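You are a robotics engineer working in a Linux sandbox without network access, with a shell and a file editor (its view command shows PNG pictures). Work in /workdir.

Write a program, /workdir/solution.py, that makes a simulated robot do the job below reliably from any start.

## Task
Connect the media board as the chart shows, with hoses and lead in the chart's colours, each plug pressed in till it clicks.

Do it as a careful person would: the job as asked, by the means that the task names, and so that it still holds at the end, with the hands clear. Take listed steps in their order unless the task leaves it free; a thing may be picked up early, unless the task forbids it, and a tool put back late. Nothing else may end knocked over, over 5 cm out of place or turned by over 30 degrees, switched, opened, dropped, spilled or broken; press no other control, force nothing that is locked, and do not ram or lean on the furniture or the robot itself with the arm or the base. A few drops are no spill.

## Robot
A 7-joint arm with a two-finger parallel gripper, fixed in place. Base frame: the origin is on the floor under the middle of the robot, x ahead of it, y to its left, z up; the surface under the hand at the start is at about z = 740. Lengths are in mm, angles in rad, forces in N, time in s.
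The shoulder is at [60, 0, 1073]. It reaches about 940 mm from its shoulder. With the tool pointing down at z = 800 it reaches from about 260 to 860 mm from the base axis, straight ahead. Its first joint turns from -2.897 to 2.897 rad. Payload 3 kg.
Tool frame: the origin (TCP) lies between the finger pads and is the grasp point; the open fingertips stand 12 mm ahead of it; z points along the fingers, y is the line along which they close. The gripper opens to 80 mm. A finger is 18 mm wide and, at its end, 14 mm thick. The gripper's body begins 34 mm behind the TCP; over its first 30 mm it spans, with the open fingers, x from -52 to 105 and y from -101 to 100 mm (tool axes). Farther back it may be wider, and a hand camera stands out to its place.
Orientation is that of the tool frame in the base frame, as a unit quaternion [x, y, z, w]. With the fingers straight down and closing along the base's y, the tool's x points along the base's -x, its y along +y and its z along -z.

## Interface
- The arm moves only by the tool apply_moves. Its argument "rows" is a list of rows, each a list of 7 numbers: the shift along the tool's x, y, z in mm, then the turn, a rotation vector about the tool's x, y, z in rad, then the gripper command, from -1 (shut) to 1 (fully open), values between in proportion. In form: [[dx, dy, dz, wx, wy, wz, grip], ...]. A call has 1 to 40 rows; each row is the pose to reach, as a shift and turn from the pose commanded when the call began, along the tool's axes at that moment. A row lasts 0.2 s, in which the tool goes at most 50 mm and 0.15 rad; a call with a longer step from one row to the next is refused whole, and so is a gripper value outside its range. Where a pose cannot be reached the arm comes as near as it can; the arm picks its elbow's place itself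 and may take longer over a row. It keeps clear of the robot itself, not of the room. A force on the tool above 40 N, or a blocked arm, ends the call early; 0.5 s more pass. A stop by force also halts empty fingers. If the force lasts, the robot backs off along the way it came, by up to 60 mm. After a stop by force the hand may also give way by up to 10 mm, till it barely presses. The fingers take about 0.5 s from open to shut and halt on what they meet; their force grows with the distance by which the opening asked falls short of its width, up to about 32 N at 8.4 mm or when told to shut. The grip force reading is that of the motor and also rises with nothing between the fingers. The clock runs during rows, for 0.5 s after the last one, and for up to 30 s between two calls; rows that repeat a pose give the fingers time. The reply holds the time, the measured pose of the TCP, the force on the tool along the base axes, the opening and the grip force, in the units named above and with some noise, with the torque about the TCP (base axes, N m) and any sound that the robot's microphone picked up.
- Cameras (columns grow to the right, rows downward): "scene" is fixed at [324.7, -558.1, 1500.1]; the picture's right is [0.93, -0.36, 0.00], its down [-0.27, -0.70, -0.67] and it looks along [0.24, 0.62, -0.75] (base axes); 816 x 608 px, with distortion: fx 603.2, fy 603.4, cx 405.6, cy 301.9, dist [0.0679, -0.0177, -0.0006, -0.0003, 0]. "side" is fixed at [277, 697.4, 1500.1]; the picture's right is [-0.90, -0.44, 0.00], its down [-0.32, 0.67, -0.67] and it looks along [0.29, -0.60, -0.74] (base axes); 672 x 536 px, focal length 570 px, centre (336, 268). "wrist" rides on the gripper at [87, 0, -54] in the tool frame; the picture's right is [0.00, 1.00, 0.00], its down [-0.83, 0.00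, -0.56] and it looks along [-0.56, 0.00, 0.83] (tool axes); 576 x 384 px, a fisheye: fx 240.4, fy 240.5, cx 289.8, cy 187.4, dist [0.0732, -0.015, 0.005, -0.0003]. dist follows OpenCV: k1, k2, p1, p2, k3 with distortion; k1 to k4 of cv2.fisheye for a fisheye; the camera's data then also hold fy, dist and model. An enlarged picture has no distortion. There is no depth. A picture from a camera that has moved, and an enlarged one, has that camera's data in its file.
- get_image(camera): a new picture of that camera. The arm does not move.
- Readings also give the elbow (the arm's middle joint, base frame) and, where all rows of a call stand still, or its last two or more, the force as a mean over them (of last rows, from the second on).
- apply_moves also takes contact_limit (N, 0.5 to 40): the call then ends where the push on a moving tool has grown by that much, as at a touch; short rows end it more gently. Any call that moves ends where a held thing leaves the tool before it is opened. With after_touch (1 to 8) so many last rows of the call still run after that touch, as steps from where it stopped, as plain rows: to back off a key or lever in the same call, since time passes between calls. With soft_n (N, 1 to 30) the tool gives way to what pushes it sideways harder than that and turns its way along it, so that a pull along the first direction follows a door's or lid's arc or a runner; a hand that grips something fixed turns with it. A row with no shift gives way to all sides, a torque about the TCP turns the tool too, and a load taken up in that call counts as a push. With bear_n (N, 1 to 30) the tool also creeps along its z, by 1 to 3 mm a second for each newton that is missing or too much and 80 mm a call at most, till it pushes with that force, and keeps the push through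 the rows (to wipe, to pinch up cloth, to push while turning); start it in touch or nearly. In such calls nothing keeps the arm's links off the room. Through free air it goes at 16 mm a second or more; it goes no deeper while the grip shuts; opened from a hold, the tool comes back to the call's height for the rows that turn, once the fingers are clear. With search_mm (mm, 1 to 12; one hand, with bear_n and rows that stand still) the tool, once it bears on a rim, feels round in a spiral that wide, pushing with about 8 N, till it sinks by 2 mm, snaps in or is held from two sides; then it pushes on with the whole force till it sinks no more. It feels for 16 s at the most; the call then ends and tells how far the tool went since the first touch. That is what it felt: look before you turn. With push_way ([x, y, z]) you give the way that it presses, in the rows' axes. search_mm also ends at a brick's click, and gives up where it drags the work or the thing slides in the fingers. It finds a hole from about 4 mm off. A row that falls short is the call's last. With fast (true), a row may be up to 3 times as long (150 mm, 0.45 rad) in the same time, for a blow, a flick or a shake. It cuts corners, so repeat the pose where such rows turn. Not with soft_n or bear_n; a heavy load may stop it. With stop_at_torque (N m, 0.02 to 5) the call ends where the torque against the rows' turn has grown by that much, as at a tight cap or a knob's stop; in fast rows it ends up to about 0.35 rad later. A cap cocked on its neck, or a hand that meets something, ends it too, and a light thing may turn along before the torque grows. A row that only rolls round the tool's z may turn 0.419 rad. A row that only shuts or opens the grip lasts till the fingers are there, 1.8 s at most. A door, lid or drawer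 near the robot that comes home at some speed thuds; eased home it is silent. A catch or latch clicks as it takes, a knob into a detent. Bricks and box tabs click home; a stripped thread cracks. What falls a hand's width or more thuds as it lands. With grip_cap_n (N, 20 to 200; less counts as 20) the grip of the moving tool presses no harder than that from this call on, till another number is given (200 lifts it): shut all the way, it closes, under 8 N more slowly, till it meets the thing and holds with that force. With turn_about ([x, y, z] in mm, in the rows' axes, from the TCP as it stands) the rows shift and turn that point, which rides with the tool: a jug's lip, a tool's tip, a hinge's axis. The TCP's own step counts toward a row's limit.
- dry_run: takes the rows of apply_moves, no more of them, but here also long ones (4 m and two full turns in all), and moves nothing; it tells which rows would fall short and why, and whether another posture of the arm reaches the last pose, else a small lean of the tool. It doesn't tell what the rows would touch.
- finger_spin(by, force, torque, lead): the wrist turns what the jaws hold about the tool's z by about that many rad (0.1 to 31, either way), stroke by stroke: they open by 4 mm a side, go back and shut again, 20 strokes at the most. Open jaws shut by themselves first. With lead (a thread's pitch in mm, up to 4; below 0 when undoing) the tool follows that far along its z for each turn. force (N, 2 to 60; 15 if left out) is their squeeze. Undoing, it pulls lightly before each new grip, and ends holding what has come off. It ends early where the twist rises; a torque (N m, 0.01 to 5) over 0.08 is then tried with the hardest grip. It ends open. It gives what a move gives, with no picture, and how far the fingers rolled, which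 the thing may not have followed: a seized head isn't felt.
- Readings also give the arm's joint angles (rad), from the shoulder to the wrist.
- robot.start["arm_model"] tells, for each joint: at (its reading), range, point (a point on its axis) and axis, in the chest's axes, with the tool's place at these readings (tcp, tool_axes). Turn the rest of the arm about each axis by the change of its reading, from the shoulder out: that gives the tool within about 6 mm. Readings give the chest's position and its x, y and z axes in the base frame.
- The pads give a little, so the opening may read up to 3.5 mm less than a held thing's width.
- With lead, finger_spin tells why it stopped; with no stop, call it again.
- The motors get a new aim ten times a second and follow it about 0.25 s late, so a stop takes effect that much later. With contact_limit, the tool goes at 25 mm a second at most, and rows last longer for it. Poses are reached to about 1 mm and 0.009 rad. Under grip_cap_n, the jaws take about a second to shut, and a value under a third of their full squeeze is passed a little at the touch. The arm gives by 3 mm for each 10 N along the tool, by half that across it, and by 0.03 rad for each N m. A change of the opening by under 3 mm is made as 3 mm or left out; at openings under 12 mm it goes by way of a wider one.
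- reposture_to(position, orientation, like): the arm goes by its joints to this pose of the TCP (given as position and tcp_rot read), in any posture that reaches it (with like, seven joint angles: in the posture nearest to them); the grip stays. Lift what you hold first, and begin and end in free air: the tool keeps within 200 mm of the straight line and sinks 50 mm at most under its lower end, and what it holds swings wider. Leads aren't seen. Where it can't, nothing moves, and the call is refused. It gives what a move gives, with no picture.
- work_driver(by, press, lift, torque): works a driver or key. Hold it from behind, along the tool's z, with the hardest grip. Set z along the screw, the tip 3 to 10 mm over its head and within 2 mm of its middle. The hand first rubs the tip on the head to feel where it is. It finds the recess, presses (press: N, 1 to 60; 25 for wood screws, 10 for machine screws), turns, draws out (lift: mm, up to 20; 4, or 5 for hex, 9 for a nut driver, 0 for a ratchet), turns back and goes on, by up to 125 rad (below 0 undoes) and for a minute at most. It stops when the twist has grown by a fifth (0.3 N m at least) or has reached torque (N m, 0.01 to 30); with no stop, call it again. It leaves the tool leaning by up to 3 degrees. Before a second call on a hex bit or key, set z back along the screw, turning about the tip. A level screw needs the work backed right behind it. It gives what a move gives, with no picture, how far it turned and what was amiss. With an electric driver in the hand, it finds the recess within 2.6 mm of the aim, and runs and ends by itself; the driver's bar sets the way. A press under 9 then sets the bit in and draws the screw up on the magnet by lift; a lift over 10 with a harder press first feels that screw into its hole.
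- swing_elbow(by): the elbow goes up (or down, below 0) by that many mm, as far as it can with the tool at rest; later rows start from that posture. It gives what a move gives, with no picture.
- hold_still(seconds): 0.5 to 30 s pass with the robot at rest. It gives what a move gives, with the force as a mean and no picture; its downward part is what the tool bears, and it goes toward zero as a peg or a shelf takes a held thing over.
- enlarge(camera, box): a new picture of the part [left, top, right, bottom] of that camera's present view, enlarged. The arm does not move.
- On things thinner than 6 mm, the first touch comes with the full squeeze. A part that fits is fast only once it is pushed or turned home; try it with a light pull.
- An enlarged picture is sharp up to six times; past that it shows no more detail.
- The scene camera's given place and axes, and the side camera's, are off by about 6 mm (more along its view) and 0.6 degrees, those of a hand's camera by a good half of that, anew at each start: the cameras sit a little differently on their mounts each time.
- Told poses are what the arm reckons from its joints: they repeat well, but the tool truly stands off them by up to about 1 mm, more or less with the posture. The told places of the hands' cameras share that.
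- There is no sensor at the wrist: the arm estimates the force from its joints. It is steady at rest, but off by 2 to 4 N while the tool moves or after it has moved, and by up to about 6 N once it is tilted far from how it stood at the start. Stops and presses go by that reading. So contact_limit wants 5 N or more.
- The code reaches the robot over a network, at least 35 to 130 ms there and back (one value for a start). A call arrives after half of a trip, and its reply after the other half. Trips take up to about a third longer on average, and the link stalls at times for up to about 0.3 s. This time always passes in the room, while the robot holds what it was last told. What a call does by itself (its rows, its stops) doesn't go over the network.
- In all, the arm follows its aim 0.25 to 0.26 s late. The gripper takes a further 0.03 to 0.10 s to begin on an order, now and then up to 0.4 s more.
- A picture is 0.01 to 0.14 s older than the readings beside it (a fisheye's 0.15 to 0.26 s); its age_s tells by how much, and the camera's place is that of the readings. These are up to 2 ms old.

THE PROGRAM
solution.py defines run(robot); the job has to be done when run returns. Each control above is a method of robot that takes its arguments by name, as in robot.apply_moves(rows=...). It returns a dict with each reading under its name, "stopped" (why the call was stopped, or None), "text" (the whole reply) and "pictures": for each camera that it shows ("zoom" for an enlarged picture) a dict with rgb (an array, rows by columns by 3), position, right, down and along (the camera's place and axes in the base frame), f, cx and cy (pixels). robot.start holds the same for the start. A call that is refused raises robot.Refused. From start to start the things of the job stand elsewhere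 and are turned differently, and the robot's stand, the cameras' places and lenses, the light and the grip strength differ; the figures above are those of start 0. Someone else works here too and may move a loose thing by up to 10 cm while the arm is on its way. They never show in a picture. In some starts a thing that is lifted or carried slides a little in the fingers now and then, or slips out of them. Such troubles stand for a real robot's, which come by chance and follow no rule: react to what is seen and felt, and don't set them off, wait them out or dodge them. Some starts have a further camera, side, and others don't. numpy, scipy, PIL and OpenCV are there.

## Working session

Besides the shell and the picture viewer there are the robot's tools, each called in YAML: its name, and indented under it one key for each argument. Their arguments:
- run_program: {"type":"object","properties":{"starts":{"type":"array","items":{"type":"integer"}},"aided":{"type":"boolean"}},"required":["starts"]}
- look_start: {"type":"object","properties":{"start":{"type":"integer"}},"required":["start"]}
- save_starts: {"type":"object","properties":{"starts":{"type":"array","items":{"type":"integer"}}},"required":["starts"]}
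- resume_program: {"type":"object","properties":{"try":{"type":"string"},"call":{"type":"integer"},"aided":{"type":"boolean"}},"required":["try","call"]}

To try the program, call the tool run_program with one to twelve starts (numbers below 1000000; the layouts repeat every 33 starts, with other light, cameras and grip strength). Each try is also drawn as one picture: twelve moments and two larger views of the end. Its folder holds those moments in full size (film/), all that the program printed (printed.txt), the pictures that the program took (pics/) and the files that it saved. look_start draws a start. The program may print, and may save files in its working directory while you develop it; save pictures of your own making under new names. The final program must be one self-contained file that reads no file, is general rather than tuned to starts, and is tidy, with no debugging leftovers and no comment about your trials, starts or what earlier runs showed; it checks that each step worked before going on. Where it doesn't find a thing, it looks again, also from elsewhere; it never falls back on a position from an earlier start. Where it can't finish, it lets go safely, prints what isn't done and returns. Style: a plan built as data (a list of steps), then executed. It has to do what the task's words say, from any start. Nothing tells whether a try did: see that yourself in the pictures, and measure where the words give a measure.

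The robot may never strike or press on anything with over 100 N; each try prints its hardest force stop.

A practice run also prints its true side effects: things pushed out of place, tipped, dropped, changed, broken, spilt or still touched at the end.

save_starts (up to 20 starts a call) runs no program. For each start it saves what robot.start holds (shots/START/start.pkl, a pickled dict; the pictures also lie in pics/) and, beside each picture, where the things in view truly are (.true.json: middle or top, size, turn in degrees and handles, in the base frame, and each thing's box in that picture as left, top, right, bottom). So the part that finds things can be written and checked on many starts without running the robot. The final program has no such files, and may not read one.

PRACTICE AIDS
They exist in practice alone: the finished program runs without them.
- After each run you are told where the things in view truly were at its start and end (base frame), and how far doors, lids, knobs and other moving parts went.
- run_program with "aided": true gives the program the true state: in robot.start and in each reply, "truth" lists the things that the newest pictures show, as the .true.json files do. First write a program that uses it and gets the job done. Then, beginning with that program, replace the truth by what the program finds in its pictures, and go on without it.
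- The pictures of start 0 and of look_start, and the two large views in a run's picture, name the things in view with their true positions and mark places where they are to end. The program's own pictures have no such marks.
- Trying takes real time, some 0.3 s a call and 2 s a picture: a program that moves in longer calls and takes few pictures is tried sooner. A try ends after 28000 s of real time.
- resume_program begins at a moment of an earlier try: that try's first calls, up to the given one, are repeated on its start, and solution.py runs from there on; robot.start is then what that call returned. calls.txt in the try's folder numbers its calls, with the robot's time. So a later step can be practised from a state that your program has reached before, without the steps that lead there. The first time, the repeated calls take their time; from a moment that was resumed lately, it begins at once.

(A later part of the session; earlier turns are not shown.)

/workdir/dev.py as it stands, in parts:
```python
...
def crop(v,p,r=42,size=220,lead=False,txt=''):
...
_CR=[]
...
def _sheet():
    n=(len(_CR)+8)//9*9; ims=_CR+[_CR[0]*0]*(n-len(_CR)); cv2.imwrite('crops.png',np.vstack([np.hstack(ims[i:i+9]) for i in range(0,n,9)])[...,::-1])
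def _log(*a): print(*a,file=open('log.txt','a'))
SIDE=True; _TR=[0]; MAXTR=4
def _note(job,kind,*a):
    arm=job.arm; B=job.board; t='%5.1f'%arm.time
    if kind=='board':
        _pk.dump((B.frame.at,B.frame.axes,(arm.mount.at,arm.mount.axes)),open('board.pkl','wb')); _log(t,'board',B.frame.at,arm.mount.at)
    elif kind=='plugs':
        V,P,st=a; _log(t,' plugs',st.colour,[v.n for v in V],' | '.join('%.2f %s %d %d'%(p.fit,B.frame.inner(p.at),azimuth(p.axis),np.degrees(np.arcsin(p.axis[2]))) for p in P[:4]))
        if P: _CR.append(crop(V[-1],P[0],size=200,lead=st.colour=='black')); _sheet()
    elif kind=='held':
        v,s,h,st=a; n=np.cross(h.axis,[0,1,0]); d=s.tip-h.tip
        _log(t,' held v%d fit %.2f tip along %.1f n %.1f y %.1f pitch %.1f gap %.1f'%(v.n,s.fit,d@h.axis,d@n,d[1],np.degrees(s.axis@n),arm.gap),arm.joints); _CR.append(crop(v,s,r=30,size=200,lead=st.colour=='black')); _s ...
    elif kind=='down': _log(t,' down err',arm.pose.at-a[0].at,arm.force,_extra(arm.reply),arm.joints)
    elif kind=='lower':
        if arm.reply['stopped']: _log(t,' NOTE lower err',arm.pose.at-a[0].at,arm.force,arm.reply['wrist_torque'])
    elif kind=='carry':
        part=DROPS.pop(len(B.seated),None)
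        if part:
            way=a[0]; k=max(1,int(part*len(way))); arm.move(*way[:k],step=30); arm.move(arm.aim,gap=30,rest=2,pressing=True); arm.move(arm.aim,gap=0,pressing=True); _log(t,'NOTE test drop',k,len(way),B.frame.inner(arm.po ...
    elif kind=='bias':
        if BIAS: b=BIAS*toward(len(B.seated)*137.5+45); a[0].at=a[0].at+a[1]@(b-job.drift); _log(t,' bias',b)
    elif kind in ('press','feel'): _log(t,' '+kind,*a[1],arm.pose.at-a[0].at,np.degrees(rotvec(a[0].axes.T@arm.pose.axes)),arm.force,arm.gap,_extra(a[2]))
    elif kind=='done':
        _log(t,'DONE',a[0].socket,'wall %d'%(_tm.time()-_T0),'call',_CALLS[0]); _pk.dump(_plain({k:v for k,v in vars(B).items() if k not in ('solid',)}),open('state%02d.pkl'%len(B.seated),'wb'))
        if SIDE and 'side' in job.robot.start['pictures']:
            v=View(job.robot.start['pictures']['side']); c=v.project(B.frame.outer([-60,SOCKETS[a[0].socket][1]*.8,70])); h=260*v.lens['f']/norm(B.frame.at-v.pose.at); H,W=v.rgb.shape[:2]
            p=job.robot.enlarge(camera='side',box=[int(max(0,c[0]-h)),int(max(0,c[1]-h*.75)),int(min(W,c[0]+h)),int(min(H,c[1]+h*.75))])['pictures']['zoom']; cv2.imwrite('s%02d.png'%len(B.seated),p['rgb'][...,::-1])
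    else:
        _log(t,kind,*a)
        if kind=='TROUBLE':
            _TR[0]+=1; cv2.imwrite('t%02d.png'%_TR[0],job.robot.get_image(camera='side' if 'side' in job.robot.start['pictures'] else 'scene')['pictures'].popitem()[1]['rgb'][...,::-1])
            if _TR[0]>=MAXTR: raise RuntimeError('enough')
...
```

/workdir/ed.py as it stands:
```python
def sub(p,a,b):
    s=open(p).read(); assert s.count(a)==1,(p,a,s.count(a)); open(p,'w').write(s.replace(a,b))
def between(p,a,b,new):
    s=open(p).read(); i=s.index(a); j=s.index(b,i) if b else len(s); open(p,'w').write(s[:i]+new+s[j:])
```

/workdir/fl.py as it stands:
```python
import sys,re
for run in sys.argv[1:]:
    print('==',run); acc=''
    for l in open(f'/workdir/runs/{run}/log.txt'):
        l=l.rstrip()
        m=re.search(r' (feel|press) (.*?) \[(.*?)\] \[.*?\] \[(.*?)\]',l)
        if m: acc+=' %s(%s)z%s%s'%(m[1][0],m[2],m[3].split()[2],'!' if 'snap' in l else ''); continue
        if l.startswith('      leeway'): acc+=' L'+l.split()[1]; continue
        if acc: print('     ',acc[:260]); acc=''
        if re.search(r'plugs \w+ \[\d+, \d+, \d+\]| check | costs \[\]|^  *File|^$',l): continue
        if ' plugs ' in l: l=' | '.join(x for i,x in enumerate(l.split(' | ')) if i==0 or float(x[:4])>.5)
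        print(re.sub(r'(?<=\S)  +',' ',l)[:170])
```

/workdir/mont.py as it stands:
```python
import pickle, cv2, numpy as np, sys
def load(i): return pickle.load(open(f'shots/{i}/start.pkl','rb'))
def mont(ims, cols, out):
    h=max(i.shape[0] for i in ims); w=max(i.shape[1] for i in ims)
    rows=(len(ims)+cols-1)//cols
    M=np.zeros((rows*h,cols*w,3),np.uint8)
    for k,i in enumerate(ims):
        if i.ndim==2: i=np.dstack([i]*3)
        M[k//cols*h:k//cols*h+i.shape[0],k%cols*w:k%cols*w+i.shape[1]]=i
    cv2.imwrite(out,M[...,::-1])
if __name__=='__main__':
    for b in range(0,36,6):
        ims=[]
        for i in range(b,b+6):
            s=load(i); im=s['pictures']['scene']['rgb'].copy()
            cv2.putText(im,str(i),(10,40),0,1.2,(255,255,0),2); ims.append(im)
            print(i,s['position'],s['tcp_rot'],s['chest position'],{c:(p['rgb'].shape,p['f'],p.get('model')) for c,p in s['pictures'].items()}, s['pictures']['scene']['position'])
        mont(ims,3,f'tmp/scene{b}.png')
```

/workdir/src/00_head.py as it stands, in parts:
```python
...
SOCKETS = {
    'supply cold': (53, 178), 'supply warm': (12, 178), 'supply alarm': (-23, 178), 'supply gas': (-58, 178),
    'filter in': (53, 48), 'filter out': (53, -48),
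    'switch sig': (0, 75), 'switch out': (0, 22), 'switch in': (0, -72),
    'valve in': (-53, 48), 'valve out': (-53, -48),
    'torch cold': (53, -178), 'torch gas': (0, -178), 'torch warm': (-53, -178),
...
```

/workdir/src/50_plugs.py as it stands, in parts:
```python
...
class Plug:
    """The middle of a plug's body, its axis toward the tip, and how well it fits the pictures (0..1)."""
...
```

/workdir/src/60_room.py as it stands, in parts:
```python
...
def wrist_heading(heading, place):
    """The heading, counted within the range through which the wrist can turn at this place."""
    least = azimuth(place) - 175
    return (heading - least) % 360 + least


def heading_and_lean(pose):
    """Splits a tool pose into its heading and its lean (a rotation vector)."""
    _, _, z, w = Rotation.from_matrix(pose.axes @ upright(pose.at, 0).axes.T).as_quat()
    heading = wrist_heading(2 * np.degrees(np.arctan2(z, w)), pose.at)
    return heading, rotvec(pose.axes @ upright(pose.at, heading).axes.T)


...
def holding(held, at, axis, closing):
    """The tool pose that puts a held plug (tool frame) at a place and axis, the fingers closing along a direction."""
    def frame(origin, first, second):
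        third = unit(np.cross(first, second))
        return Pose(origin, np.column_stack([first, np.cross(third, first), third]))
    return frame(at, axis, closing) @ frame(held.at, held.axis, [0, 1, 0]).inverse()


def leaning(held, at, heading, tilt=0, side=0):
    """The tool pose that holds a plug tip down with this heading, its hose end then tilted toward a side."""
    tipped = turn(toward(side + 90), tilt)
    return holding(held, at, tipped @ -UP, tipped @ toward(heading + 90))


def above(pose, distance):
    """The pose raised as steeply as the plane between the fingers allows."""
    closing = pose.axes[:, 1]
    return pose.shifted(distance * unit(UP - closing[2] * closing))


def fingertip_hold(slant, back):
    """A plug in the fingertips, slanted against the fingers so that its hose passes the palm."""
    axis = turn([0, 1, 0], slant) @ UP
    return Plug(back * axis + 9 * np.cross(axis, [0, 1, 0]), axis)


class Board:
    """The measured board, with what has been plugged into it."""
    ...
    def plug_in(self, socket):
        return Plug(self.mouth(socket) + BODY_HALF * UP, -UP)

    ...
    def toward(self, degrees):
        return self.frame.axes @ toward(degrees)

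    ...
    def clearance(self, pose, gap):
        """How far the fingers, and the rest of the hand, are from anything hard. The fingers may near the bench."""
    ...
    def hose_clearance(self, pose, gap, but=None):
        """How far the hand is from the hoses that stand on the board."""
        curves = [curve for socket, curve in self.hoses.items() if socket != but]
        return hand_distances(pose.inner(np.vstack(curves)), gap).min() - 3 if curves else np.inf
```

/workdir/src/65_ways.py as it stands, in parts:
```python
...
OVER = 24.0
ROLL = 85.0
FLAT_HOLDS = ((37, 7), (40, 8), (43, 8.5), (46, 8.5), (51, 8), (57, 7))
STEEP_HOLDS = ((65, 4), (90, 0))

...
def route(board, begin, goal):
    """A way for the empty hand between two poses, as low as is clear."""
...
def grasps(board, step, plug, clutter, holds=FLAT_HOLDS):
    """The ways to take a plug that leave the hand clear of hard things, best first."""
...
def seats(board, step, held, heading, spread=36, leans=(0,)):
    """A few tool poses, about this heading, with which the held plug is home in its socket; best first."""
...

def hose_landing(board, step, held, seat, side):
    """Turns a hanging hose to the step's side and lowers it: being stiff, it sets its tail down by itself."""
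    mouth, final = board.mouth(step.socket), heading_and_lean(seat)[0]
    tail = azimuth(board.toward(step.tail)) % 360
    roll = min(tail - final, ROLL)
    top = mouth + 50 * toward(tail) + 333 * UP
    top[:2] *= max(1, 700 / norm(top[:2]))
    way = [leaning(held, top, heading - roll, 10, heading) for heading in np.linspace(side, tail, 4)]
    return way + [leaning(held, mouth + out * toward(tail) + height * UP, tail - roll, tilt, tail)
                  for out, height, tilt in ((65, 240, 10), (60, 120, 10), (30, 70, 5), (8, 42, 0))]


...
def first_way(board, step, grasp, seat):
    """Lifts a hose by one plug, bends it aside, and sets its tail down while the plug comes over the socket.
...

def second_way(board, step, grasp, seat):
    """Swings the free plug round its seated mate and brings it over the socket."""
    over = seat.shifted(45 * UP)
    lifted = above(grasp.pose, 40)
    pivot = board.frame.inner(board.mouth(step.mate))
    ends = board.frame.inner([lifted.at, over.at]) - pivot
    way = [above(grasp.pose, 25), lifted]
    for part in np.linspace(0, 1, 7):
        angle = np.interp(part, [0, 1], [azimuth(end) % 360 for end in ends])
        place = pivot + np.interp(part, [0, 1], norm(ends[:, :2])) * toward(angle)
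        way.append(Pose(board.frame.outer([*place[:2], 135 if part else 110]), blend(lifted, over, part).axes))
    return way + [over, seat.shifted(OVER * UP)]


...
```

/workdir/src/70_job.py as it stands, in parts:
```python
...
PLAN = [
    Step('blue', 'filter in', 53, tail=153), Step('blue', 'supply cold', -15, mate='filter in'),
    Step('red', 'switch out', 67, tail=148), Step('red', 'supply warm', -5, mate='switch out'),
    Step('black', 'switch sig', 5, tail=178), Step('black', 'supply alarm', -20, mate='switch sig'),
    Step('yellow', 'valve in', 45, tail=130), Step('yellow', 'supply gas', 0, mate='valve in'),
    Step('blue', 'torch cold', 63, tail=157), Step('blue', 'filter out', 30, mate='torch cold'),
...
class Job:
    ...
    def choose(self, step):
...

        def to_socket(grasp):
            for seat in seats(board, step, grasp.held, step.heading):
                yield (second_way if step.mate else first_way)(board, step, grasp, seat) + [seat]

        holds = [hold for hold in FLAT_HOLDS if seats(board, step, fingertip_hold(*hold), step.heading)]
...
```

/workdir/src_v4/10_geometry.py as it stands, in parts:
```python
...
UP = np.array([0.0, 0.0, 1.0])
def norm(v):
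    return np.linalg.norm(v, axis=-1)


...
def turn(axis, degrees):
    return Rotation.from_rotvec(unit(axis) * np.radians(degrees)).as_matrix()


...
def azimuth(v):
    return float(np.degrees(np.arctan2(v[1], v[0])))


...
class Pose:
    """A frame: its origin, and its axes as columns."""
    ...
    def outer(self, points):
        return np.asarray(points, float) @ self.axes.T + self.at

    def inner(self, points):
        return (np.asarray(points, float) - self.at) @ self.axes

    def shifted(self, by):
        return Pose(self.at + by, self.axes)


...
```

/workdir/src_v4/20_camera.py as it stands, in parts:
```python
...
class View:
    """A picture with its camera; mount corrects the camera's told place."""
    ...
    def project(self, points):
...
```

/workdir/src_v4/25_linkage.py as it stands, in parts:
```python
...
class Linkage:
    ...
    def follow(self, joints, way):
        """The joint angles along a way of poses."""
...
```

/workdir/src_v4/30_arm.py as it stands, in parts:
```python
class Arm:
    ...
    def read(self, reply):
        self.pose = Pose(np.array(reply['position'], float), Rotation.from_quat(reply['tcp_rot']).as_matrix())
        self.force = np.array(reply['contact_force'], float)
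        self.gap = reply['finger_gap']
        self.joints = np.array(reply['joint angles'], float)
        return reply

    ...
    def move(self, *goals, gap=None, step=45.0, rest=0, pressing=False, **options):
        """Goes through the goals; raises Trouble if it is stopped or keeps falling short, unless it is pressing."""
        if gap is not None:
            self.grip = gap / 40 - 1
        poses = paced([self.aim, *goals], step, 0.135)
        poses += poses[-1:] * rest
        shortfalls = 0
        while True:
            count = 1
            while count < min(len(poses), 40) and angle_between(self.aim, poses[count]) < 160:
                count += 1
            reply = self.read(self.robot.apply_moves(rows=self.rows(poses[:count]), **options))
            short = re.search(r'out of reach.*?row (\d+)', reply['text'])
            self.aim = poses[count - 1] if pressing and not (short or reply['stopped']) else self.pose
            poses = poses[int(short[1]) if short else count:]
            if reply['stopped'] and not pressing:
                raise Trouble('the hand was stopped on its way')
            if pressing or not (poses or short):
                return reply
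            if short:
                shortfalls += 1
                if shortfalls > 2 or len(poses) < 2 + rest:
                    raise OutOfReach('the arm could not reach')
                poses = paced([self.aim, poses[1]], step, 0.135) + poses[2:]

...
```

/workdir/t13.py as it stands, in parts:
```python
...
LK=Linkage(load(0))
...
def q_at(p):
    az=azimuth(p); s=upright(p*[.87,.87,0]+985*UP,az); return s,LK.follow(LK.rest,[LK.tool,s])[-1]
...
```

View /tmp/a.png

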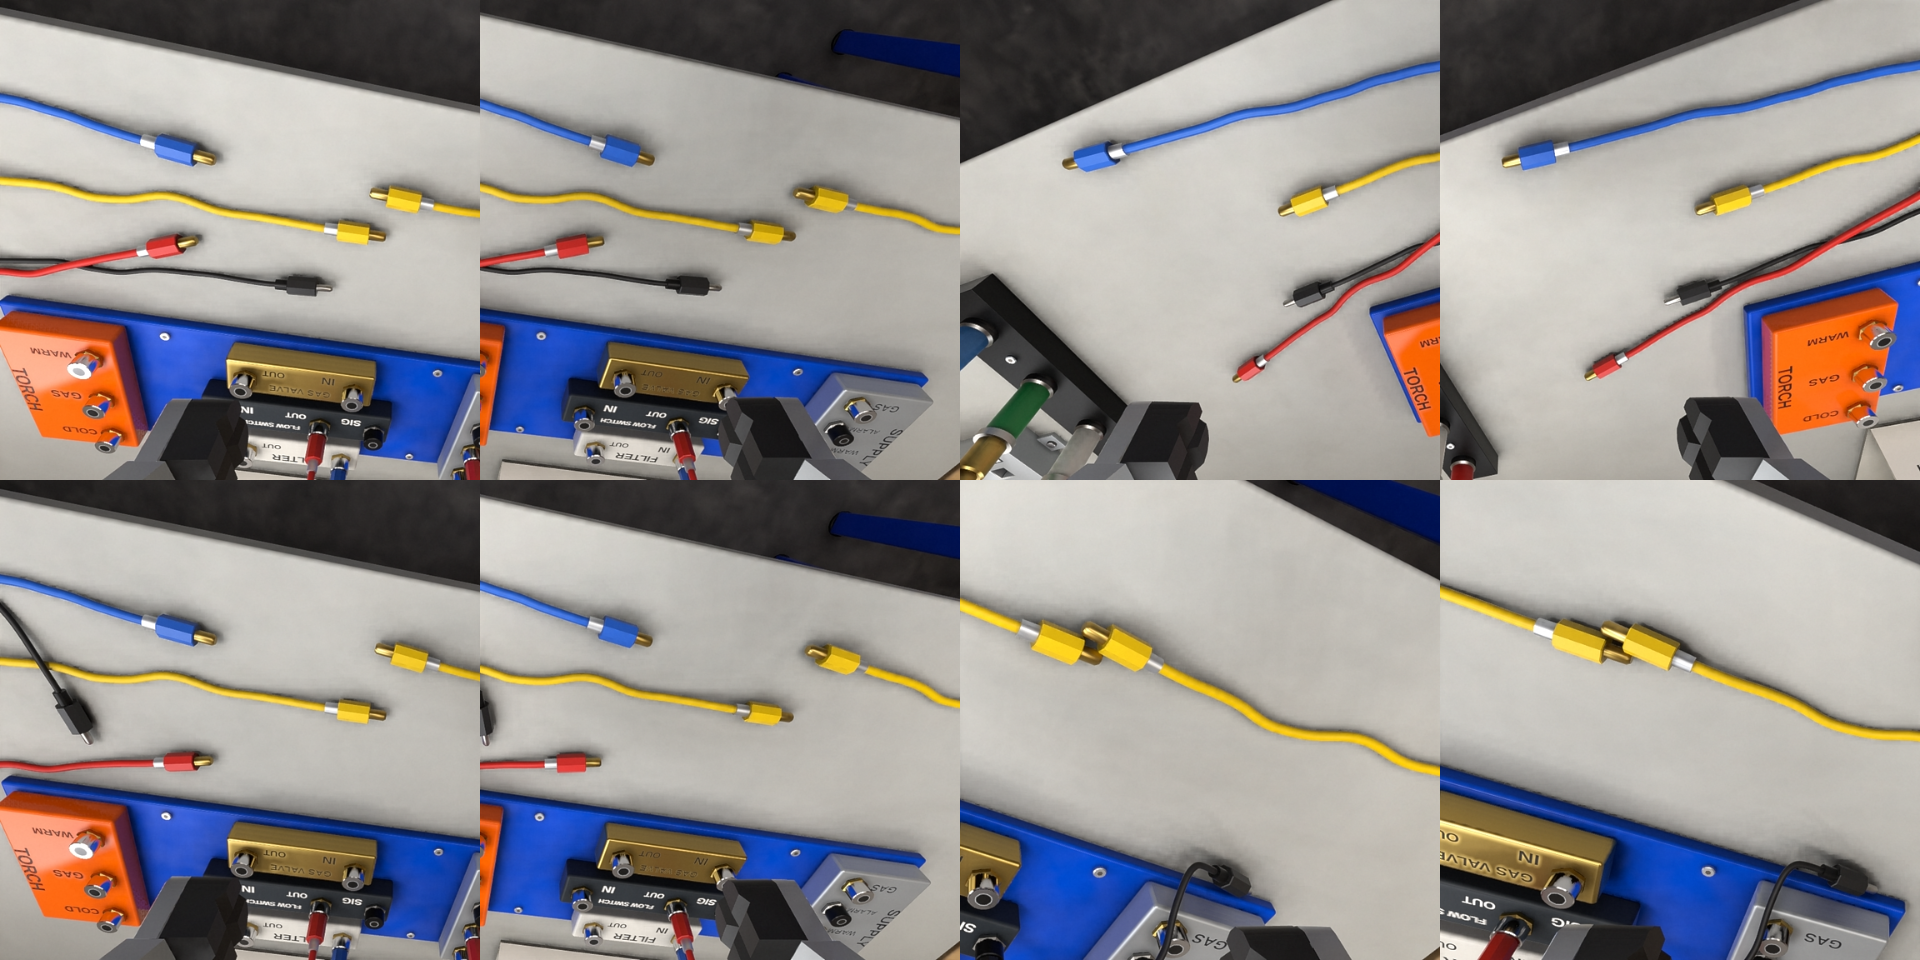

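```bash
cd /workdir && cat t13.py | head -20; cat > t20.py <<'E'
from t13 import *
import lib
CS=((645,140),(695,90),(695,190),(745,40),(745,140),(745,240),(795,140))
pre=[]
for c in CS:
    B=Board(Pose(np.array([*c,740.]),np.eye(3))); none=np.zeros((0,3))
    for step in PLAN[:4]: B.seat(step)
    step=PLAN[4]
    for p in (Plug(B.frame.outer([-170,-300,7.5]),toward(-90)),Plug(B.frame.outer([-170,0,7.5]),toward(90))):
        g=grasps(B,step,p,none)[0]; s,q=q_at(p.at); q1=LK.follow(q,[*route(B,s,above(g.pose,70)),g.pose])[-1]; pre.append((B,g,q1))
def ev(par):
    a,t,sd,tail=par
    def lead_landing(board, step, held, seat, side):
        mouth, final = board.mouth(step.socket), heading_and_lean(seat)[0]
        return [leaning(held, mouth + out * board.toward(tail) + height * UP, final + (a-final) * part, t * part, final + (a-final) * part+sd)
            for out, height, part in ((170, 275, 1), (245, 215, 1), (245, 160, 1), (160, 120, 1), (100, 90, .8), (45, 60, 0.35), (8, 42, 0.05))]
    lib.lead_landing=lead_landing
    R=[]; hc=99
    for B,g,q1 in pre:
        r=[]
        for h in (12,):
            seat=leaning(g.held,B.plug_in(step.socket).at,h); W=[g.pose,*first_way(B,step,g,seat),seat.shifted(-10*UP)]; Q=LK.follow(q1,W)
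            M=np.minimum(Q-LK.low,LK.high-Q).min(0); r.append((min(M.min(),.25),-h,M.argmin()+1))
        m,h,j=max(r); R.append('%3d/%d'%(100*m,j) if m<.25 else '  +  ')
    return '%2d %2d %3d %d '%par+' '.join(R)+' hose %s'%[round(B.hose_clearance(p,15)) for p in W[-6:]]+' hard %d'%min(min(B.clearance(p,15)) for p in W[-8:-2])
if __name__=='__main__':
    print(' '*14,*['%-11s'%str(c) for c in CS])
    for r in mp.Pool(2).imap(ev,[(50,20,0,178),(50,10,90,178),(70,10,90,178),(85,10,90,178),(85,0,90,178),(85,20,60,178),(100,10,80,178),(100,20,60,178),(70,10,90,190),(85,10,90,190),(85,20,60,190),(100,20,60,190)]): print(r)
E
OMP_NUM_THREADS=1 OPENBLAS_NUM_THREADS=1 python3 t20.py
```

```text
from lib import *
import multiprocessing as mp
LK=Linkage(load(0))
def truth(n):
    H={}
    for f in glob.glob(f'shots/{n}/pics/*.true.json'):
        T=json.load(open(f))['things']
        for t in T:
            H[(t['name'],*t.get('centre',t.get('top',[0])))]=t
    return list(H.values())
def layout(n):
    T=truth(n); b=[t for t in T if 'media board' in t['name'] and 'chart' not in t['name']]
    P=[]
    for t in T:
        if t['name'].endswith('plug') and ('hose' in t['name'] or 'lead' in t['name']):
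            c=np.array(t['centre']); col=t['name'].split()[0]; col=col if col in COLOURS else 'black'
            hs=[np.array(h['centre']) for h in T if 'corners' in h and h['name'].startswith(col) and not h['name'].endswith('plug')]
            h=min(hs,key=lambda h:abs(norm(h-c)-149)); P.append((col,Plug(c,unit((c-h)*[1,1,0]))))
    f=Pose(np.median([s.at for s in [spot_board(View(p))[1] for p in load(n)['pictures'].values()] if s],0),0); c=np.array([round((f.at[0]-45)/50)*50+45,round((f.at[1]-40)/50)*50+40,740.]); R=np.random.default_rng(n)
    for col,x in (('yellow',R.uniform(-220,-150)),('black',R.uniform(-120,-100))):
               (645, 140)  (695, 90)   (695, 190)  (745, 40)   (745, 140)  (745, 240)  (795, 140) 
50 20   0 178 -38/1 -58/1 -34/1 -35/1   +     +   -22/1   +     +     +     +     +     +     +   hose [110, 67, 37, 7, 0, 5] hard 22
50 10  90 178  -2/6  -4/6 -21/6 -17/6   4/6   5/6 -18/1 -16/1 -49/1 -49/1   +     +     +     +   hose [133, 83, 40, 9, 0, 5] hard 22
70 10  90 178 -34/1 -41/1 -28/1 -31/1 -57/1 -60/1 -22/1 -18/1 -46/1 -45/1   +     +     +     +   hose [108, 63, 37, 8, 0, 5] hard 22
85 10  90 178 -35/1 -46/1 -31/1 -35/1 -57/1 -60/1 -25/1 -21/1 -47/1 -45/1   +     +     +     +   hose [88, 49, 34, 8, 0, 5] hard 22
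85  0  90 178 -31/1 -47/1 -26/1 -32/1 -43/1 -49/1 -20/1 -15/1 -35/1 -29/1   +     +     +     +   hose [75, 38, 32, 8, 0, 5] hard 22
85 20  60 178 -31/1 -43/1 -26/1 -30/1 -50/1 -54/1 -20/1 -16/1 -41/1 -38/1   +     +     +     +   hose [101, 55, 32, 8, 0, 5] hard 22
100 10  80 178 -37/1 -51/1 -33/1 -37/1 -54/1 -58/1 -25/1 -21/1 -45/1 -43/1   +     +     +     +   hose [73, 34, 29, 8, 0, 5] hard 22
100 20  60 178 -34/1 -49/1 -31/1 -36/1 -51/1 -56/1 -24/1 -20/1 -44/1 -42/1   +     +     +     +   hose [89, 42, 28, 8, 0, 5] hard 22
70 10  90 190 -33/1 -41/1 -30/1 -34/1 -59/1 -61/1 -25/1 -21/1 -49/1 -48/1 -30/1   +   -38/1   +   hose [120, 75, 34, 9, 0, 5] hard 22
85 10  90 190 -38/1 -50/1 -35/1 -39/1 -61/1 -64/1 -28/1 -23/1 -51/1 -49/1   +     +   -56/1   +   hose [100, 61, 32, 9, 0, 5] hard 22
85 20  60 190 -33/1 -47/1 -30/1 -35/1 -56/1 -60/1 -24/1 -19/1 -47/1 -44/1   +     +     +     +   hose [112, 64, 32, 8, 0, 5] hard 22
100 20  60 190 -39/1 -55/1 -36/1 -41/1 -59/1 -63/1 -28/1 -24/1 -50/1 -48/1   +     +     +     +   hose [96, 53, 30, 8, 0, 5] hard 22
```

```bash
cd /workdir && python3 - <<'E'
from ed import *
p='src/65_ways.py'
between(p,"def hose_landing(","def second_way(",'''def lifting(board, grasp, pivot, side):
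    """Lifts a hose by one plug, which stays level, and turns it to a side with its tail hanging under the pivot."""
    at, held = grasp.plug.at, grasp.held
    lying = wrist_heading(azimuth(-grasp.plug.axis), at)
    x, y, _ = board.frame.inner(at + 220 * toward(lying))
    hanging = board.frame.outer([np.clip(x, -230, -140), np.clip(y, -250, 220), 300])
    hanging[:2] *= min(1, 680 / norm(hanging[:2]))
    lifted = hanging - OVERHANG * toward(lying)
    way = [above(grasp.pose, 25)]
    way += [leaning(held, at + (lifted - at) * [onward, onward, up], lying, 90, lying)
            for onward, up in ((0.15, 0.38), (0.55, 0.7))]
    for part in np.linspace(0, 1, 2 + int(abs(side - lying) / 35)):
        heading = lying + part * (side - lying)
        way.append(leaning(held, hanging + part * (pivot - hanging) - OVERHANG * toward(heading), heading, 90, heading))
    return way


def first_hose_way(board, step, grasp, seat):
    """Brings a hose's first plug over its socket; the stiff hose sets its tail down by itself.

    A hose keeps the way that it was first bent. So the plug is rolled while it is still level, and only then
    set upright: the tail then hangs beside the hand and lands in front of the board.
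    """
    held, mouth = grasp.held, board.mouth(step.socket)
    pivot = board.frame.outer([-130, 0.5 * SOCKETS[step.socket][1] + 110, 320])
    side, tail = azimuth(pivot) + 50, azimuth(board.toward(step.tail)) % 360
    roll = min(tail - heading_and_lean(seat)[0], ROLL)
    top = mouth + 50 * toward(tail) + 333 * UP
    top[:2] *= max(1, 700 / norm(top[:2]))
    way = lifting(board, grasp, pivot, side)
    station = way[-1].at
    way += [leaning(held, station + onward * (top - station), side - part * ROLL, tilt, side)
            for part, tilt, onward in ((0.5, 85, 0), (0.9, 70, 0), (1.1, 50, 0.15), (1.1, 20, 0.5))]
    way += [leaning(held, top, heading - roll, 10, heading) for heading in np.linspace(side, tail, 4)]
    way += [leaning(held, mouth + out * toward(tail) + height * UP, tail - roll, tilt, tail)
            for out, height, tilt in ((65, 240, 10), (60, 120, 10), (30, 70, 5), (8, 42, 0))]
    return way + [seat.shifted(OVER * UP)]


LEAD_LANDING = ((240, 265, 90, 80, 60), (240, 200, 90, 80, 50), (190, 140, 80, 85, 35), (130, 100, 60, 90, 25),
                (70, 70, 35, 95, 15), (25, 50, 12, 95, 5))


def first_lead_way(board, step, grasp, seat):
    """Sets the tail of the limp lead down on the open bench, and trails the lead from there to the socket."""
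    mouth, tail = board.mouth(step.socket), board.toward(step.tail)
    yaw, final = azimuth(board.toward(0)), heading_and_lean(seat)[0]
    landing = [leaning(grasp.held, mouth + out * tail + height * UP, final + off, tilt, yaw + side)
               for out, height, tilt, side, off in LEAD_LANDING]
    pivot = landing[0].at - 60 * tail + 60 * board.toward(80)
    return lifting(board, grasp, pivot, yaw + 75) + landing + [seat.shifted(OVER * UP)]


''')
sub(p,"ROLL = 85.0\n","ROLL = 85.0\nOVERHANG = 130.0\n")
sub('src/70_job.py','''        def to_socket(grasp):
            for seat in seats(board, step, grasp.held, step.heading):
                yield (second_way if step.mate else first_way)(board, step, grasp, seat) + [seat]
''','''        def to_socket(grasp):
            planner = second_way if step.mate else first_lead_way if step.colour == 'black' else first_hose_way
            return (planner(board, step, grasp, seat) + [seat] for seat in seats(board, step, grasp.held, step.heading))
''')
sub('src/30_arm.py',"self.grip = gap / 40 - 1","self.grip = min(gap / 40 - 1, 1.0)")
E
cat > t20.py <<'E'
from t13 import *
import lib
CS=((645,140),(695,40),(695,90),(695,190),(745,40),(745,240),(795,140))
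pre=[]
for c in CS:
    B=Board(Pose(np.array([*c,740.]),np.eye(3))); none=np.zeros((0,3))
    for step in PLAN[:4]: B.seat(step)
    step=PLAN[4]
    for p in (Plug(B.frame.outer([-170,-300,7.5]),toward(-90)),Plug(B.frame.outer([-170,0,7.5]),toward(90))):
        g=grasps(B,step,p,none,((46,8.5),))[0]; s,q=q_at(p.at); q1=LK.follow(q,[*route(B,s,above(g.pose,70)),g.pose])[-1]; pre.append((B,g,q1))
def ev(par):
    lib.LEAD_LANDING,tail,h=par
    R=[]
    for B,g,q1 in pre:
        seat=leaning(g.held,B.plug_in(step.socket).at,h); W=[g.pose,*first_lead_way(B,replace(step,tail=tail),g,seat),seat.shifted(-10*UP)]; Q=LK.follow(q1,W)
        M=np.minimum(Q-LK.low,LK.high-Q); R.append('%3d/%d@%d'%(100*M.min(),M.min(0).argmin()+1,10*M.min(1).argmin()/len(M)) if M.min()<.25 else '   +   ')
    return '%d %d '%par[1:]+' '.join(R)+' hose %s'%[round(B.hose_clearance(p,15)) for p in W[-5:]]+' hard %d'%min(min(B.clearance(p,15)) for p in W[-8:-2])
A=LEAD_LANDING
Bq=((240, 265, 90, 75, 60), (240, 200, 90, 75, 55), (190, 140, 75, 80, 45), (130, 100, 55, 85, 35),(70, 70, 30, 90, 22), (25, 50, 10, 95, 8))
C=((240, 265, 90, 70, 30), (240, 200, 90, 70, 20), (190, 140, 80, 70, 10), (130, 100, 60, 75, 5),(70, 75, 35, 80, 0), (25, 50, 12, 90, 0))
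if __name__=='__main__':
    print(' '*8,*['%-15s'%str(c) for c in CS])
    for r in mp.Pool(2).imap(ev,[(L,t,h) for L in (A,Bq,C) for t,h in ((178,5),(178,15),(190,10))]): print(r)
E
OMP_NUM_THREADS=1 OPENBLAS_NUM_THREADS=1 python3 t20.py
```

```text
Traceback (most recent call last):
  File "/workdir/t20.py", line 10, in <module>
    g=grasps(B,step,p,none,((46,8.5),))[0]; s,q=q_at(p.at); q1=LK.follow(q,[*route(B,s,above(g.pose,70)),g.pose])[-1]; pre.append((B,g,q1))
      ~~~~~~~~~~~~~~~~~~~~~~~~~~~~~~~~~^^^
IndexError: list index out of range
```

```bash
cd /workdir && sed -i 's/((46,8.5),))\[0\]/((43,8.5),))[0]/' t20.py; OMP_NUM_THREADS=1 OPENBLAS_NUM_THREADS=1 python3 t20.py; python3 - <<'E'
from lib import *
B=Board(Pose(np.array([745,140,740.]),np.eye(3))); p=Plug(B.frame.outer([-220,0,7.55]),toward(90))
for h in FLAT_HOLDS+STEEP_HOLDS+((46,9.5),(51,9),(57,9)):
    held=fingertip_hold(*h); pose=holding(held,p.at,p.axis,toward(0)); print(h,B.clearance(pose,23),B.clearance(leaning(held,B.plug_in('valve in').at,30),23))
E
```

```text
         (645, 140)      (695, 40)       (695, 90)       (695, 190)      (745, 40)       (745, 240)      (795, 140)     
178 5 -21/7@9 -47/7@9 -28/7@9 -35/7@9 -21/7@9 -31/7@9  -7/7@9 -14/7@9 -14/7@9  -7/7@9  16/7@9  19/7@9  22/7@9    +    hose [115, 62, 28, 1, 11] hard 22
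178 15 -18/7@9 -49/7@9 -16/7@9 -23/7@9 -14/7@9 -24/7@9  -6/7@9 -16/7@9   3/7@9   9/7@9  15/7@9  24/7@9  19/7@9    +    hose [112, 60, 25, -1, 3] hard 22
190 10 -18/7@9 -48/7@9 -23/7@9 -30/7@9 -17/7@9 -28/7@9  -6/7@9 -14/7@9  -6/7@9   0/7@9  17/7@9  22/7@9  20/7@9    +    hose [111, 56, 26, 0, 7] hard 22
178 5 -23/7@9 -48/7@9 -27/7@9 -33/7@9 -23/7@9 -32/7@9 -11/7@9 -18/7@9 -14/7@9  -8/7@9  14/7@9  17/7@9  21/7@9    +    hose [105, 60, 27, 1, 11] hard 22
178 15 -20/7@9 -46/7@9  -7/7@9  -9/7@9 -13/7@9 -18/7@9 -12/7@9 -22/7@9  -1/6@9  17/7@9 -10/7@9  15/7@9    +     19/6@9 hose [88, 55, 24, -1, 3] hard 22
190 10 -21/7@9 -48/7@9 -18/7@9 -22/7@9 -18/7@9 -26/7@9 -10/7@9 -20/7@9  -2/7@9   1/7@9  11/7@9  18/7@9    +       +    hose [101, 54, 25, 0, 7] hard 22
178 5 -22/7@9 -51/7@9 -32/7@9 -40/7@9 -24/7@9 -35/7@9 -10/7@9 -17/7@9 -20/7@9 -12/7@9  15/7@9  18/7@9  20/7@9    +    hose [118, 63, 29, 1, 11] hard 22
178 15 -22/7@9 -56/7@9 -27/7@9 -34/7@9 -22/7@9 -33/7@9 -11/7@9 -21/7@9  -8/7@9   0/7@9  12/7@9  21/7@9  13/7@9    +    hose [115, 60, 25, -1, 3] hard 22
190 10 -20/7@9 -52/7@9 -29/7@9 -37/7@9 -22/7@9 -34/7@9  -8/7@9 -18/7@9 -15/7@9  -6/7@9  16/7@9  21/7@9  16/7@9    +    hose [113, 58, 27, 0, 7] hard 22
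(37, 7) (np.float64(7.140500131763247), np.float64(2.7044445425007098)) (np.float64(6.337537951160771), np.float64(22.0))
(40, 8) (np.float64(6.942148695704304), np.float64(6.283919003348501)) (np.float64(6.644627759121524), np.float64(22.0))
(43, 8.5) (np.float64(6.783836364690956), np.float64(9.89153207862148)) (np.float64(6.732230230936629), np.float64(22.0))
(46, 8.5) (np.float64(6.665997061818416), np.float64(13.517395551642494)) (np.float64(6.565070380275674), np.float64(22.0))
(51, 8) (np.float64(6.560364943080231), np.float64(19.574053892343272)) (np.float64(6.136685672419769), np.float64(22.0))
(57, 7) (np.float64(6.584201869530602), np.float64(22.0)) (np.float64(5.360314407413526), np.float64(14.786292908577025))
(65, 4) (np.float64(6.87074219990177), np.float64(22.0)) (np.float64(3.4053054431696825), np.float64(-3.818002801659304))
(90, 0) (np.float64(9.549999999991883), np.float64(22.0)) (np.float64(3.5343334981189907), np.float64(-46.37359862390508))
(46, 9.5) (np.float64(6.665997061818416), np.float64(13.517395551642494)) (np.float64(7.424300088281561), np.float64(22.0))
(51, 9) (np.float64(6.560364943080231), np.float64(19.574053892343272)) (np.float64(7.01474121765401), np.float64(22.0))
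(57, 9) (np.float64(6.584201869530602), np.float64(22.0)) (np.float64(7.188752076650585), np.float64(16.786292908577025))
```

```bash
cd /workdir && python3 - <<'E'
from lib import *
B=Board(Pose(np.array([745,140,740.]),np.eye(3)))
for step in PLAN[:4]: B.seat(step)
for p in (Plug(B.frame.outer([-170,0,7.55]),toward(90)),Plug(B.frame.outer([-141,-9,7.55]),toward(95))):
  for h in FLAT_HOLDS:
    held=fingertip_hold(*h); print(h,' '.join('%d:%.0f/%.0f'%(r,*B.clearance(holding(held,p.at,p.axis,turn(p.axis,r)@toward(0)),23)) for r in range(-48,49,12)))
E
```

```text
(37, 7) -48:-10/-58 -36:-7/-40 -24:-3/-20 -12:2/-2 0:7/-3 12:2/-11 24:-3/-20 36:-7/-40 48:-10/-58
(40, 8) -48:-10/-57 -36:-7/-39 -24:-3/-19 -12:2/2 0:7/-3 12:2/-10 24:-3/-19 36:-7/-39 48:-10/-57
(43, 8.5) -48:-10/-55 -36:-7/-37 -24:-3/-17 -12:2/4 0:7/-3 12:2/-10 24:-3/-17 36:-7/-37 48:-10/-55
(46, 8.5) -48:-10/-54 -36:-7/-35 -24:-3/-15 -12:1/6 0:7/-3 12:1/-10 24:-3/-15 36:-7/-35 48:-10/-54
(51, 8) -48:-10/-52 -36:-7/-33 -24:-3/-12 -12:1/10 0:7/-3 12:1/-9 24:-3/-12 36:-7/-33 48:-10/-52
(57, 7) -48:-10/-49 -36:-7/-30 -24:-3/-9 -12:1/13 0:7/-1 12:1/-9 24:-3/-12 36:-7/-30 48:-10/-49
(37, 7) -48:-10/-58 -36:-7/-40 -24:-3/-20 -12:2/-8 0:7/-10 12:2/-12 24:-3/-20 36:-7/-40 48:-10/-58
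(40, 8) -48:-10/-57 -36:-7/-39 -24:-3/-19 -12:2/-7 0:7/-10 12:2/-12 24:-3/-19 36:-7/-39 48:-10/-57
(43, 8.5) -48:-10/-55 -36:-7/-37 -24:-3/-17 -12:2/-6 0:7/-10 12:2/-12 24:-3/-17 36:-7/-37 48:-10/-55
(46, 8.5) -48:-10/-54 -36:-7/-35 -24:-3/-15 -12:1/-5 0:7/-10 12:1/-12 24:-3/-15 36:-7/-35 48:-10/-54
(51, 8) -48:-10/-52 -36:-7/-33 -24:-3/-12 -12:1/-2 0:7/-9 12:1/-12 24:-3/-12 36:-7/-33 48:-10/-52
(57, 7) -48:-10/-49 -36:-7/-30 -24:-3/-9 -12:1/1 0:7/-9 12:1/-12 24:-3/-12 36:-7/-30 48:-10/-49
```

```bash
cd /workdir && python3 - <<'E'
s=open('t20.py').read(); s=s[:s.index('A=LEAD_LANDING')]+'''
LS=[((240, 265, 90, 90, 75), (240, 200, 80, 100, 80), (190, 140, 55, 110, 80), (130, 100, 25, 130, 65),(70, 70, 10, 140, 40), (25, 50, 4, 140, 12)),
((240, 265, 90, 100, 95), (240, 200, 80, 120, 105), (190, 130, 50, 135, 100), (130, 95, 20, 150, 75),(70, 70, 8, 150, 45), (25, 50, 3, 140, 12)),
((240, 265, 80, 90, 85), (240, 200, 55, 100, 85), (190, 130, 30, 120, 80), (130, 95, 15, 150, 70),(70, 70, 8, 150, 45), (25, 50, 3, 140, 12)),
((240, 265, 80, 80, 70), (240, 200, 55, 80, 65), (190, 130, 30, 90, 60), (130, 95, 12, 130, 55),(70, 70, 8, 150, 40), (25, 50, 3, 140, 12)),
]
if __name__=='__main__':
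    print(' '*8,*['%-15s'%str(c) for c in CS])
    for r in mp.Pool(2).imap(ev,[(L,t,h) for L in LS for t,h in ((178,5),(178,15),(190,10))]): print(r)
'''
open('t20.py','w').write(s)
E
OMP_NUM_THREADS=1 OPENBLAS_NUM_THREADS=1 python3 t20.py
```

```text
         (645, 140)      (695, 40)       (695, 90)       (695, 190)      (745, 40)       (745, 240)      (795, 140)     
178 5  -6/6@8  -6/6@8 -12/5@9  -5/5@9 -24/6@9 -46/6@9   5/6@8   5/6@8 -32/5@9 -38/6@9  18/6@8  16/6@8  20/6@8  22/6@9 hose [90, 52, 28, 1, 11] hard 22
178 15 -40/5@9 -13/5@9  21/5@9    +     -9/5@9   0/5@9  -3/6@9 -13/6@9    +     19/5@9  22/6@8  22/6@9  24/6@9    +    hose [76, 41, 22, -1, 3] hard 22
190 10 -40/5@9   0/5@9  16/5@9  22/5@9 -21/5@9  -9/5@9  -6/6@9 -18/6@9   9/5@9   1/5@9  19/6@8  20/6@8  19/6@9  23/6@9 hose [91, 52, 23, 0, 7] hard 22
178 5 -17/5@9 -59/6@9    +       +     -7/5@9   4/5@9 -26/6@9 -42/6@9  12/5@9   4/5@9  17/6@8  19/6@9  10/6@9  20/6@9 hose [72, 46, 28, 1, 11] hard 22
178 15 -19/5@9   8/5@9    +       +     11/5@9  19/5@9 -46/6@9 -33/5@9    +       +     19/6@8  22/6@9  14/6@9    +    hose [59, 35, 21, -1, 3] hard 22
190 10  -3/5@9 -62/6@9    +       +     13/5@9  24/5@9 -52/5@9 -44/5@9    +       +     12/6@8  17/6@9 -13/6@9  18/6@9 hose [76, 49, 23, 0, 7] hard 22
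178 5 -32/5@9 -73/6@9    +       +     -2/5@9  12/5@9 -68/5@9 -58/5@9    +     18/5@9   5/6@9  15/6@8  12/5@9   0/6@9 hose [72, 46, 28, 1, 11] hard 22
178 15 -19/5@9  13/5@9    +       +     14/5@9  23/5@9 -27/5@9 -19/5@9    +       +      4/6@9  18/6@9    +     19/6@9 hose [58, 35, 21, -1, 3] hard 22
190 10 -16/5@9 -77/5@9    +       +     12/5@9  24/5@9 -35/5@9 -24/5@9    +       +    -28/6@9  -7/6@9    +    -13/6@9 hose [77, 49, 23, 0, 7] hard 22
178 5 -53/5@9  14/5@9  13/5@9  22/5@9 -21/5@9  -7/5@9 -16/6@9 -31/6@9  10/5@9   1/5@9  17/6@8  18/6@8   4/6@9  20/6@9 hose [84, 51, 28, 1, 11] hard 22
178 15 -26/5@9   6/5@9    +       +      7/5@9  17/5@9 -36/5@9 -31/5@9    +       +     18/6@8  21/6@9  -1/6@9    +    hose [71, 40, 21, -1, 3] hard 22
190 10 -28/5@9  24/4@7  24/5@9    +      1/5@9  13/5@9 -54/5@9 -44/5@9    +     24/5@9  12/6@8  17/6@9 -21/6@9  16/6@9 hose [88, 52, 23, 0, 7] hard 22
```

```bash
cd /workdir && python3 - <<'E'
from ed import *
sub('dev.py',"        if P: _CR.append(crop(V[-1],P[0],size=200,lead=st.colour=='black')); _sheet()\n","        if P: _CR.append(crop(V[-1],P[0],size=200,lead=st.colour=='black')); _sheet()\n        if len(B.seated)==PEEK: raise RuntimeError('peek')\n")
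sub('dev.py',"BIAS=0\n","BIAS=0; PEEK=-1; FILM=-1\n")
sub('dev.py',"        part=DROPS.pop(len(B.seated),None)\n","""        part=DROPS.pop(len(B.seated),None)
        if FILM==len(B.seated) and len(a[0])>8:
            way=a[0]; arm.move(*way[:-8],step=30); ims=[]
            for p in way[-8:]:
                arm.move(p,step=30); ims.append(_side(job,B.frame.outer([-120,110,120]),260))
            cv2.imwrite('film8.png',np.vstack([np.hstack([cv2.resize(i,(480,360)) for i in ims[k:k+4]]) for k in (0,4)])[...,::-1]); del way[:-1]
""")
sub('dev.py',"def _log(*a):","""def _side(job,at,r):
    v=View(job.robot.start['pictures']['side']); c=v.project(at); h=r*v.lens['f']/norm(at-v.pose.at); H,W=v.rgb.shape[:2]
    return job.robot.enlarge(camera='side',box=[int(max(0,c[0]-h)),int(max(0,c[1]-h*.75)),int(min(W,c[0]+h)),int(min(H,c[1]+h*.75))])['pictures']['zoom']['rgb']
def _log(*a):""")
between('src/65_ways.py',"LEAD_LANDING = ","def first_lead_way","LEAD_LANDING = ((240, 265, 90, 90, 75), (240, 200, 80, 100, 80), (190, 140, 55, 110, 80), (130, 100, 25, 130, 65), (70, 70, 10, 140, 40), (25, 50, 4, 140, 12))\n\n\n")
sub('src/70_job.py',"'switch sig', 5, tail=178","'switch sig', 14, tail=184")
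E
grep -h "DONE supply warm" runs/031_start{47,33,49,43}/log.txt; ./b.sh PEEK=5 FILM=4 "RESUME=('031_start33',4,$(grep 'DONE supply warm' runs/031_start33/log.txt | awk '{print $NF}'))"
```

```text
163.9 DONE supply warm wall 244 call 115
164.1 DONE supply warm wall 247 call 115
167.6 DONE supply warm wall 242 call 117
174.9 DONE supply warm wall 253 call 124
```

resume_program:
  try: "031_start33"
  call: 115

```text
start 33: the program ran to its end; ended at 232 s after 53 calls; force stops 0; side effects: none; picture: runs/032_start33/film.png
truly, at the start (base frame, mm): blue hose middle [487.0, -149.0, 744.0]; blue hose plug middle [492.0, 1.0, 747.0], turned 177.0 degrees; blue hose plug middle [482.0, -298.0, 747.0], turned 176.0 degrees; blue hose middle [633.0, 283.0, 744.0]; blue hose plug middle [638.0, 433.0, 747.0], turned 177.0 degrees; blue hose plug middle [629.0, 134.0, 747.0], turned 177.0 degrees; red hose middle [484.0, 300.0, 744.0]; red hose plug middle [497.0, 449.0, 747.0], turned 177.0 degrees; red hose plug middle [472.0, 151.0, 747.0], turned 176.0 degrees; red hose middle [576.0, -144.0, 744.0]; red hose plug middle [581.0, 6.0, 747.0], turned -180.0 degrees; red hose plug middle [571.0, -293.0, 747.0], turned 179.0 degrees; yellow hose middle [547.0, 308.0, 744.0]; yellow hose plug middle [567.0, 456.0, 747.0], turned 173.0 degrees; yellow hose plug middle [527.0, 160.0, 747.0], turned 172.0 degrees; yellow hose middle [534.0, -55.0, 744.0]
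truly, at the end (base frame, mm): blue hose middle [487.0, -149.0, 744.0]; blue hose plug middle [492.0, 1.0, 747.0], turned 177.0 degrees; blue hose plug middle [482.0, -298.0, 747.0], turned 176.0 degrees; blue hose middle [800.0, 207.0, 879.0]; blue hose plug middle [798.0, 138.0, 803.0], turned 54.0 degrees; blue hose plug middle [798.0, 268.0, 803.0], turned -158.0 degrees; red hose middle [750.0, 192.0, 875.0]; red hose plug middle [745.0, 112.0, 803.0], turned 67.0 degrees; red hose plug middle [757.0, 268.0, 803.0], turned -138.0 degrees; red hose middle [574.0, -146.0, 744.0]; red hose plug middle [582.0, 3.0, 747.0], turned 174.0 degrees; red hose plug middle [570.0, -295.0, 747.0], turned 177.0 degrees; yellow hose middle [555.0, 307.0, 744.0]; yellow hose plug middle [567.0, 456.0, 747.0], turned 171.0 degrees; yellow hose plug middle [528.0, 160.0, 747.0], turned 160.0 degrees; yellow hose middle [534.0, -55.0, 744.0]
```

```bash
cd /workdir && python3 fl.py 032_start33 | cut -c1-200 | head -16
```

```text
== 032_start33
164.1 board [745.5 90.3 740.6] [ 1. 0.2 -0.1]
171.2 plugs black [0, 1]
175.9 plugs black [2, 3] 0.72 [-108.4 -79.1 7.8] 100 3
181.2 plugs black [4, 5] 0.72 [ -71.4 -372.8 6.4] -83 -1
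       L0.43
186.9 near 0.67 18 97 40
190.7 down err [0. 0.1 0.5] [ 0.3 -3.4 0.2] [] [ 0.2 1. -0.6 1.8 -1. 0.4 -0.9]
211.3 held v7 fit 0.65 tip along -1.4 n -0.2 y 0.2 pitch -1.0 gap 13.6 [ 0.3 0.8 0.1 1.6 2.3 -0.1 -2.3]
       L0.48
211.3 seat 14 [0. 0.] [ 5.3 15.3] 3.0 [0. 0.]
       f(0 0)z-3.1 p(18 0 0)z-12.9!
220.7 DONE switch sig wall 373 call 162
231.5 plugs black [8, 9]
ob.carry_out(step)
    ~~~~~~~~~~~~~^^^^^^
```

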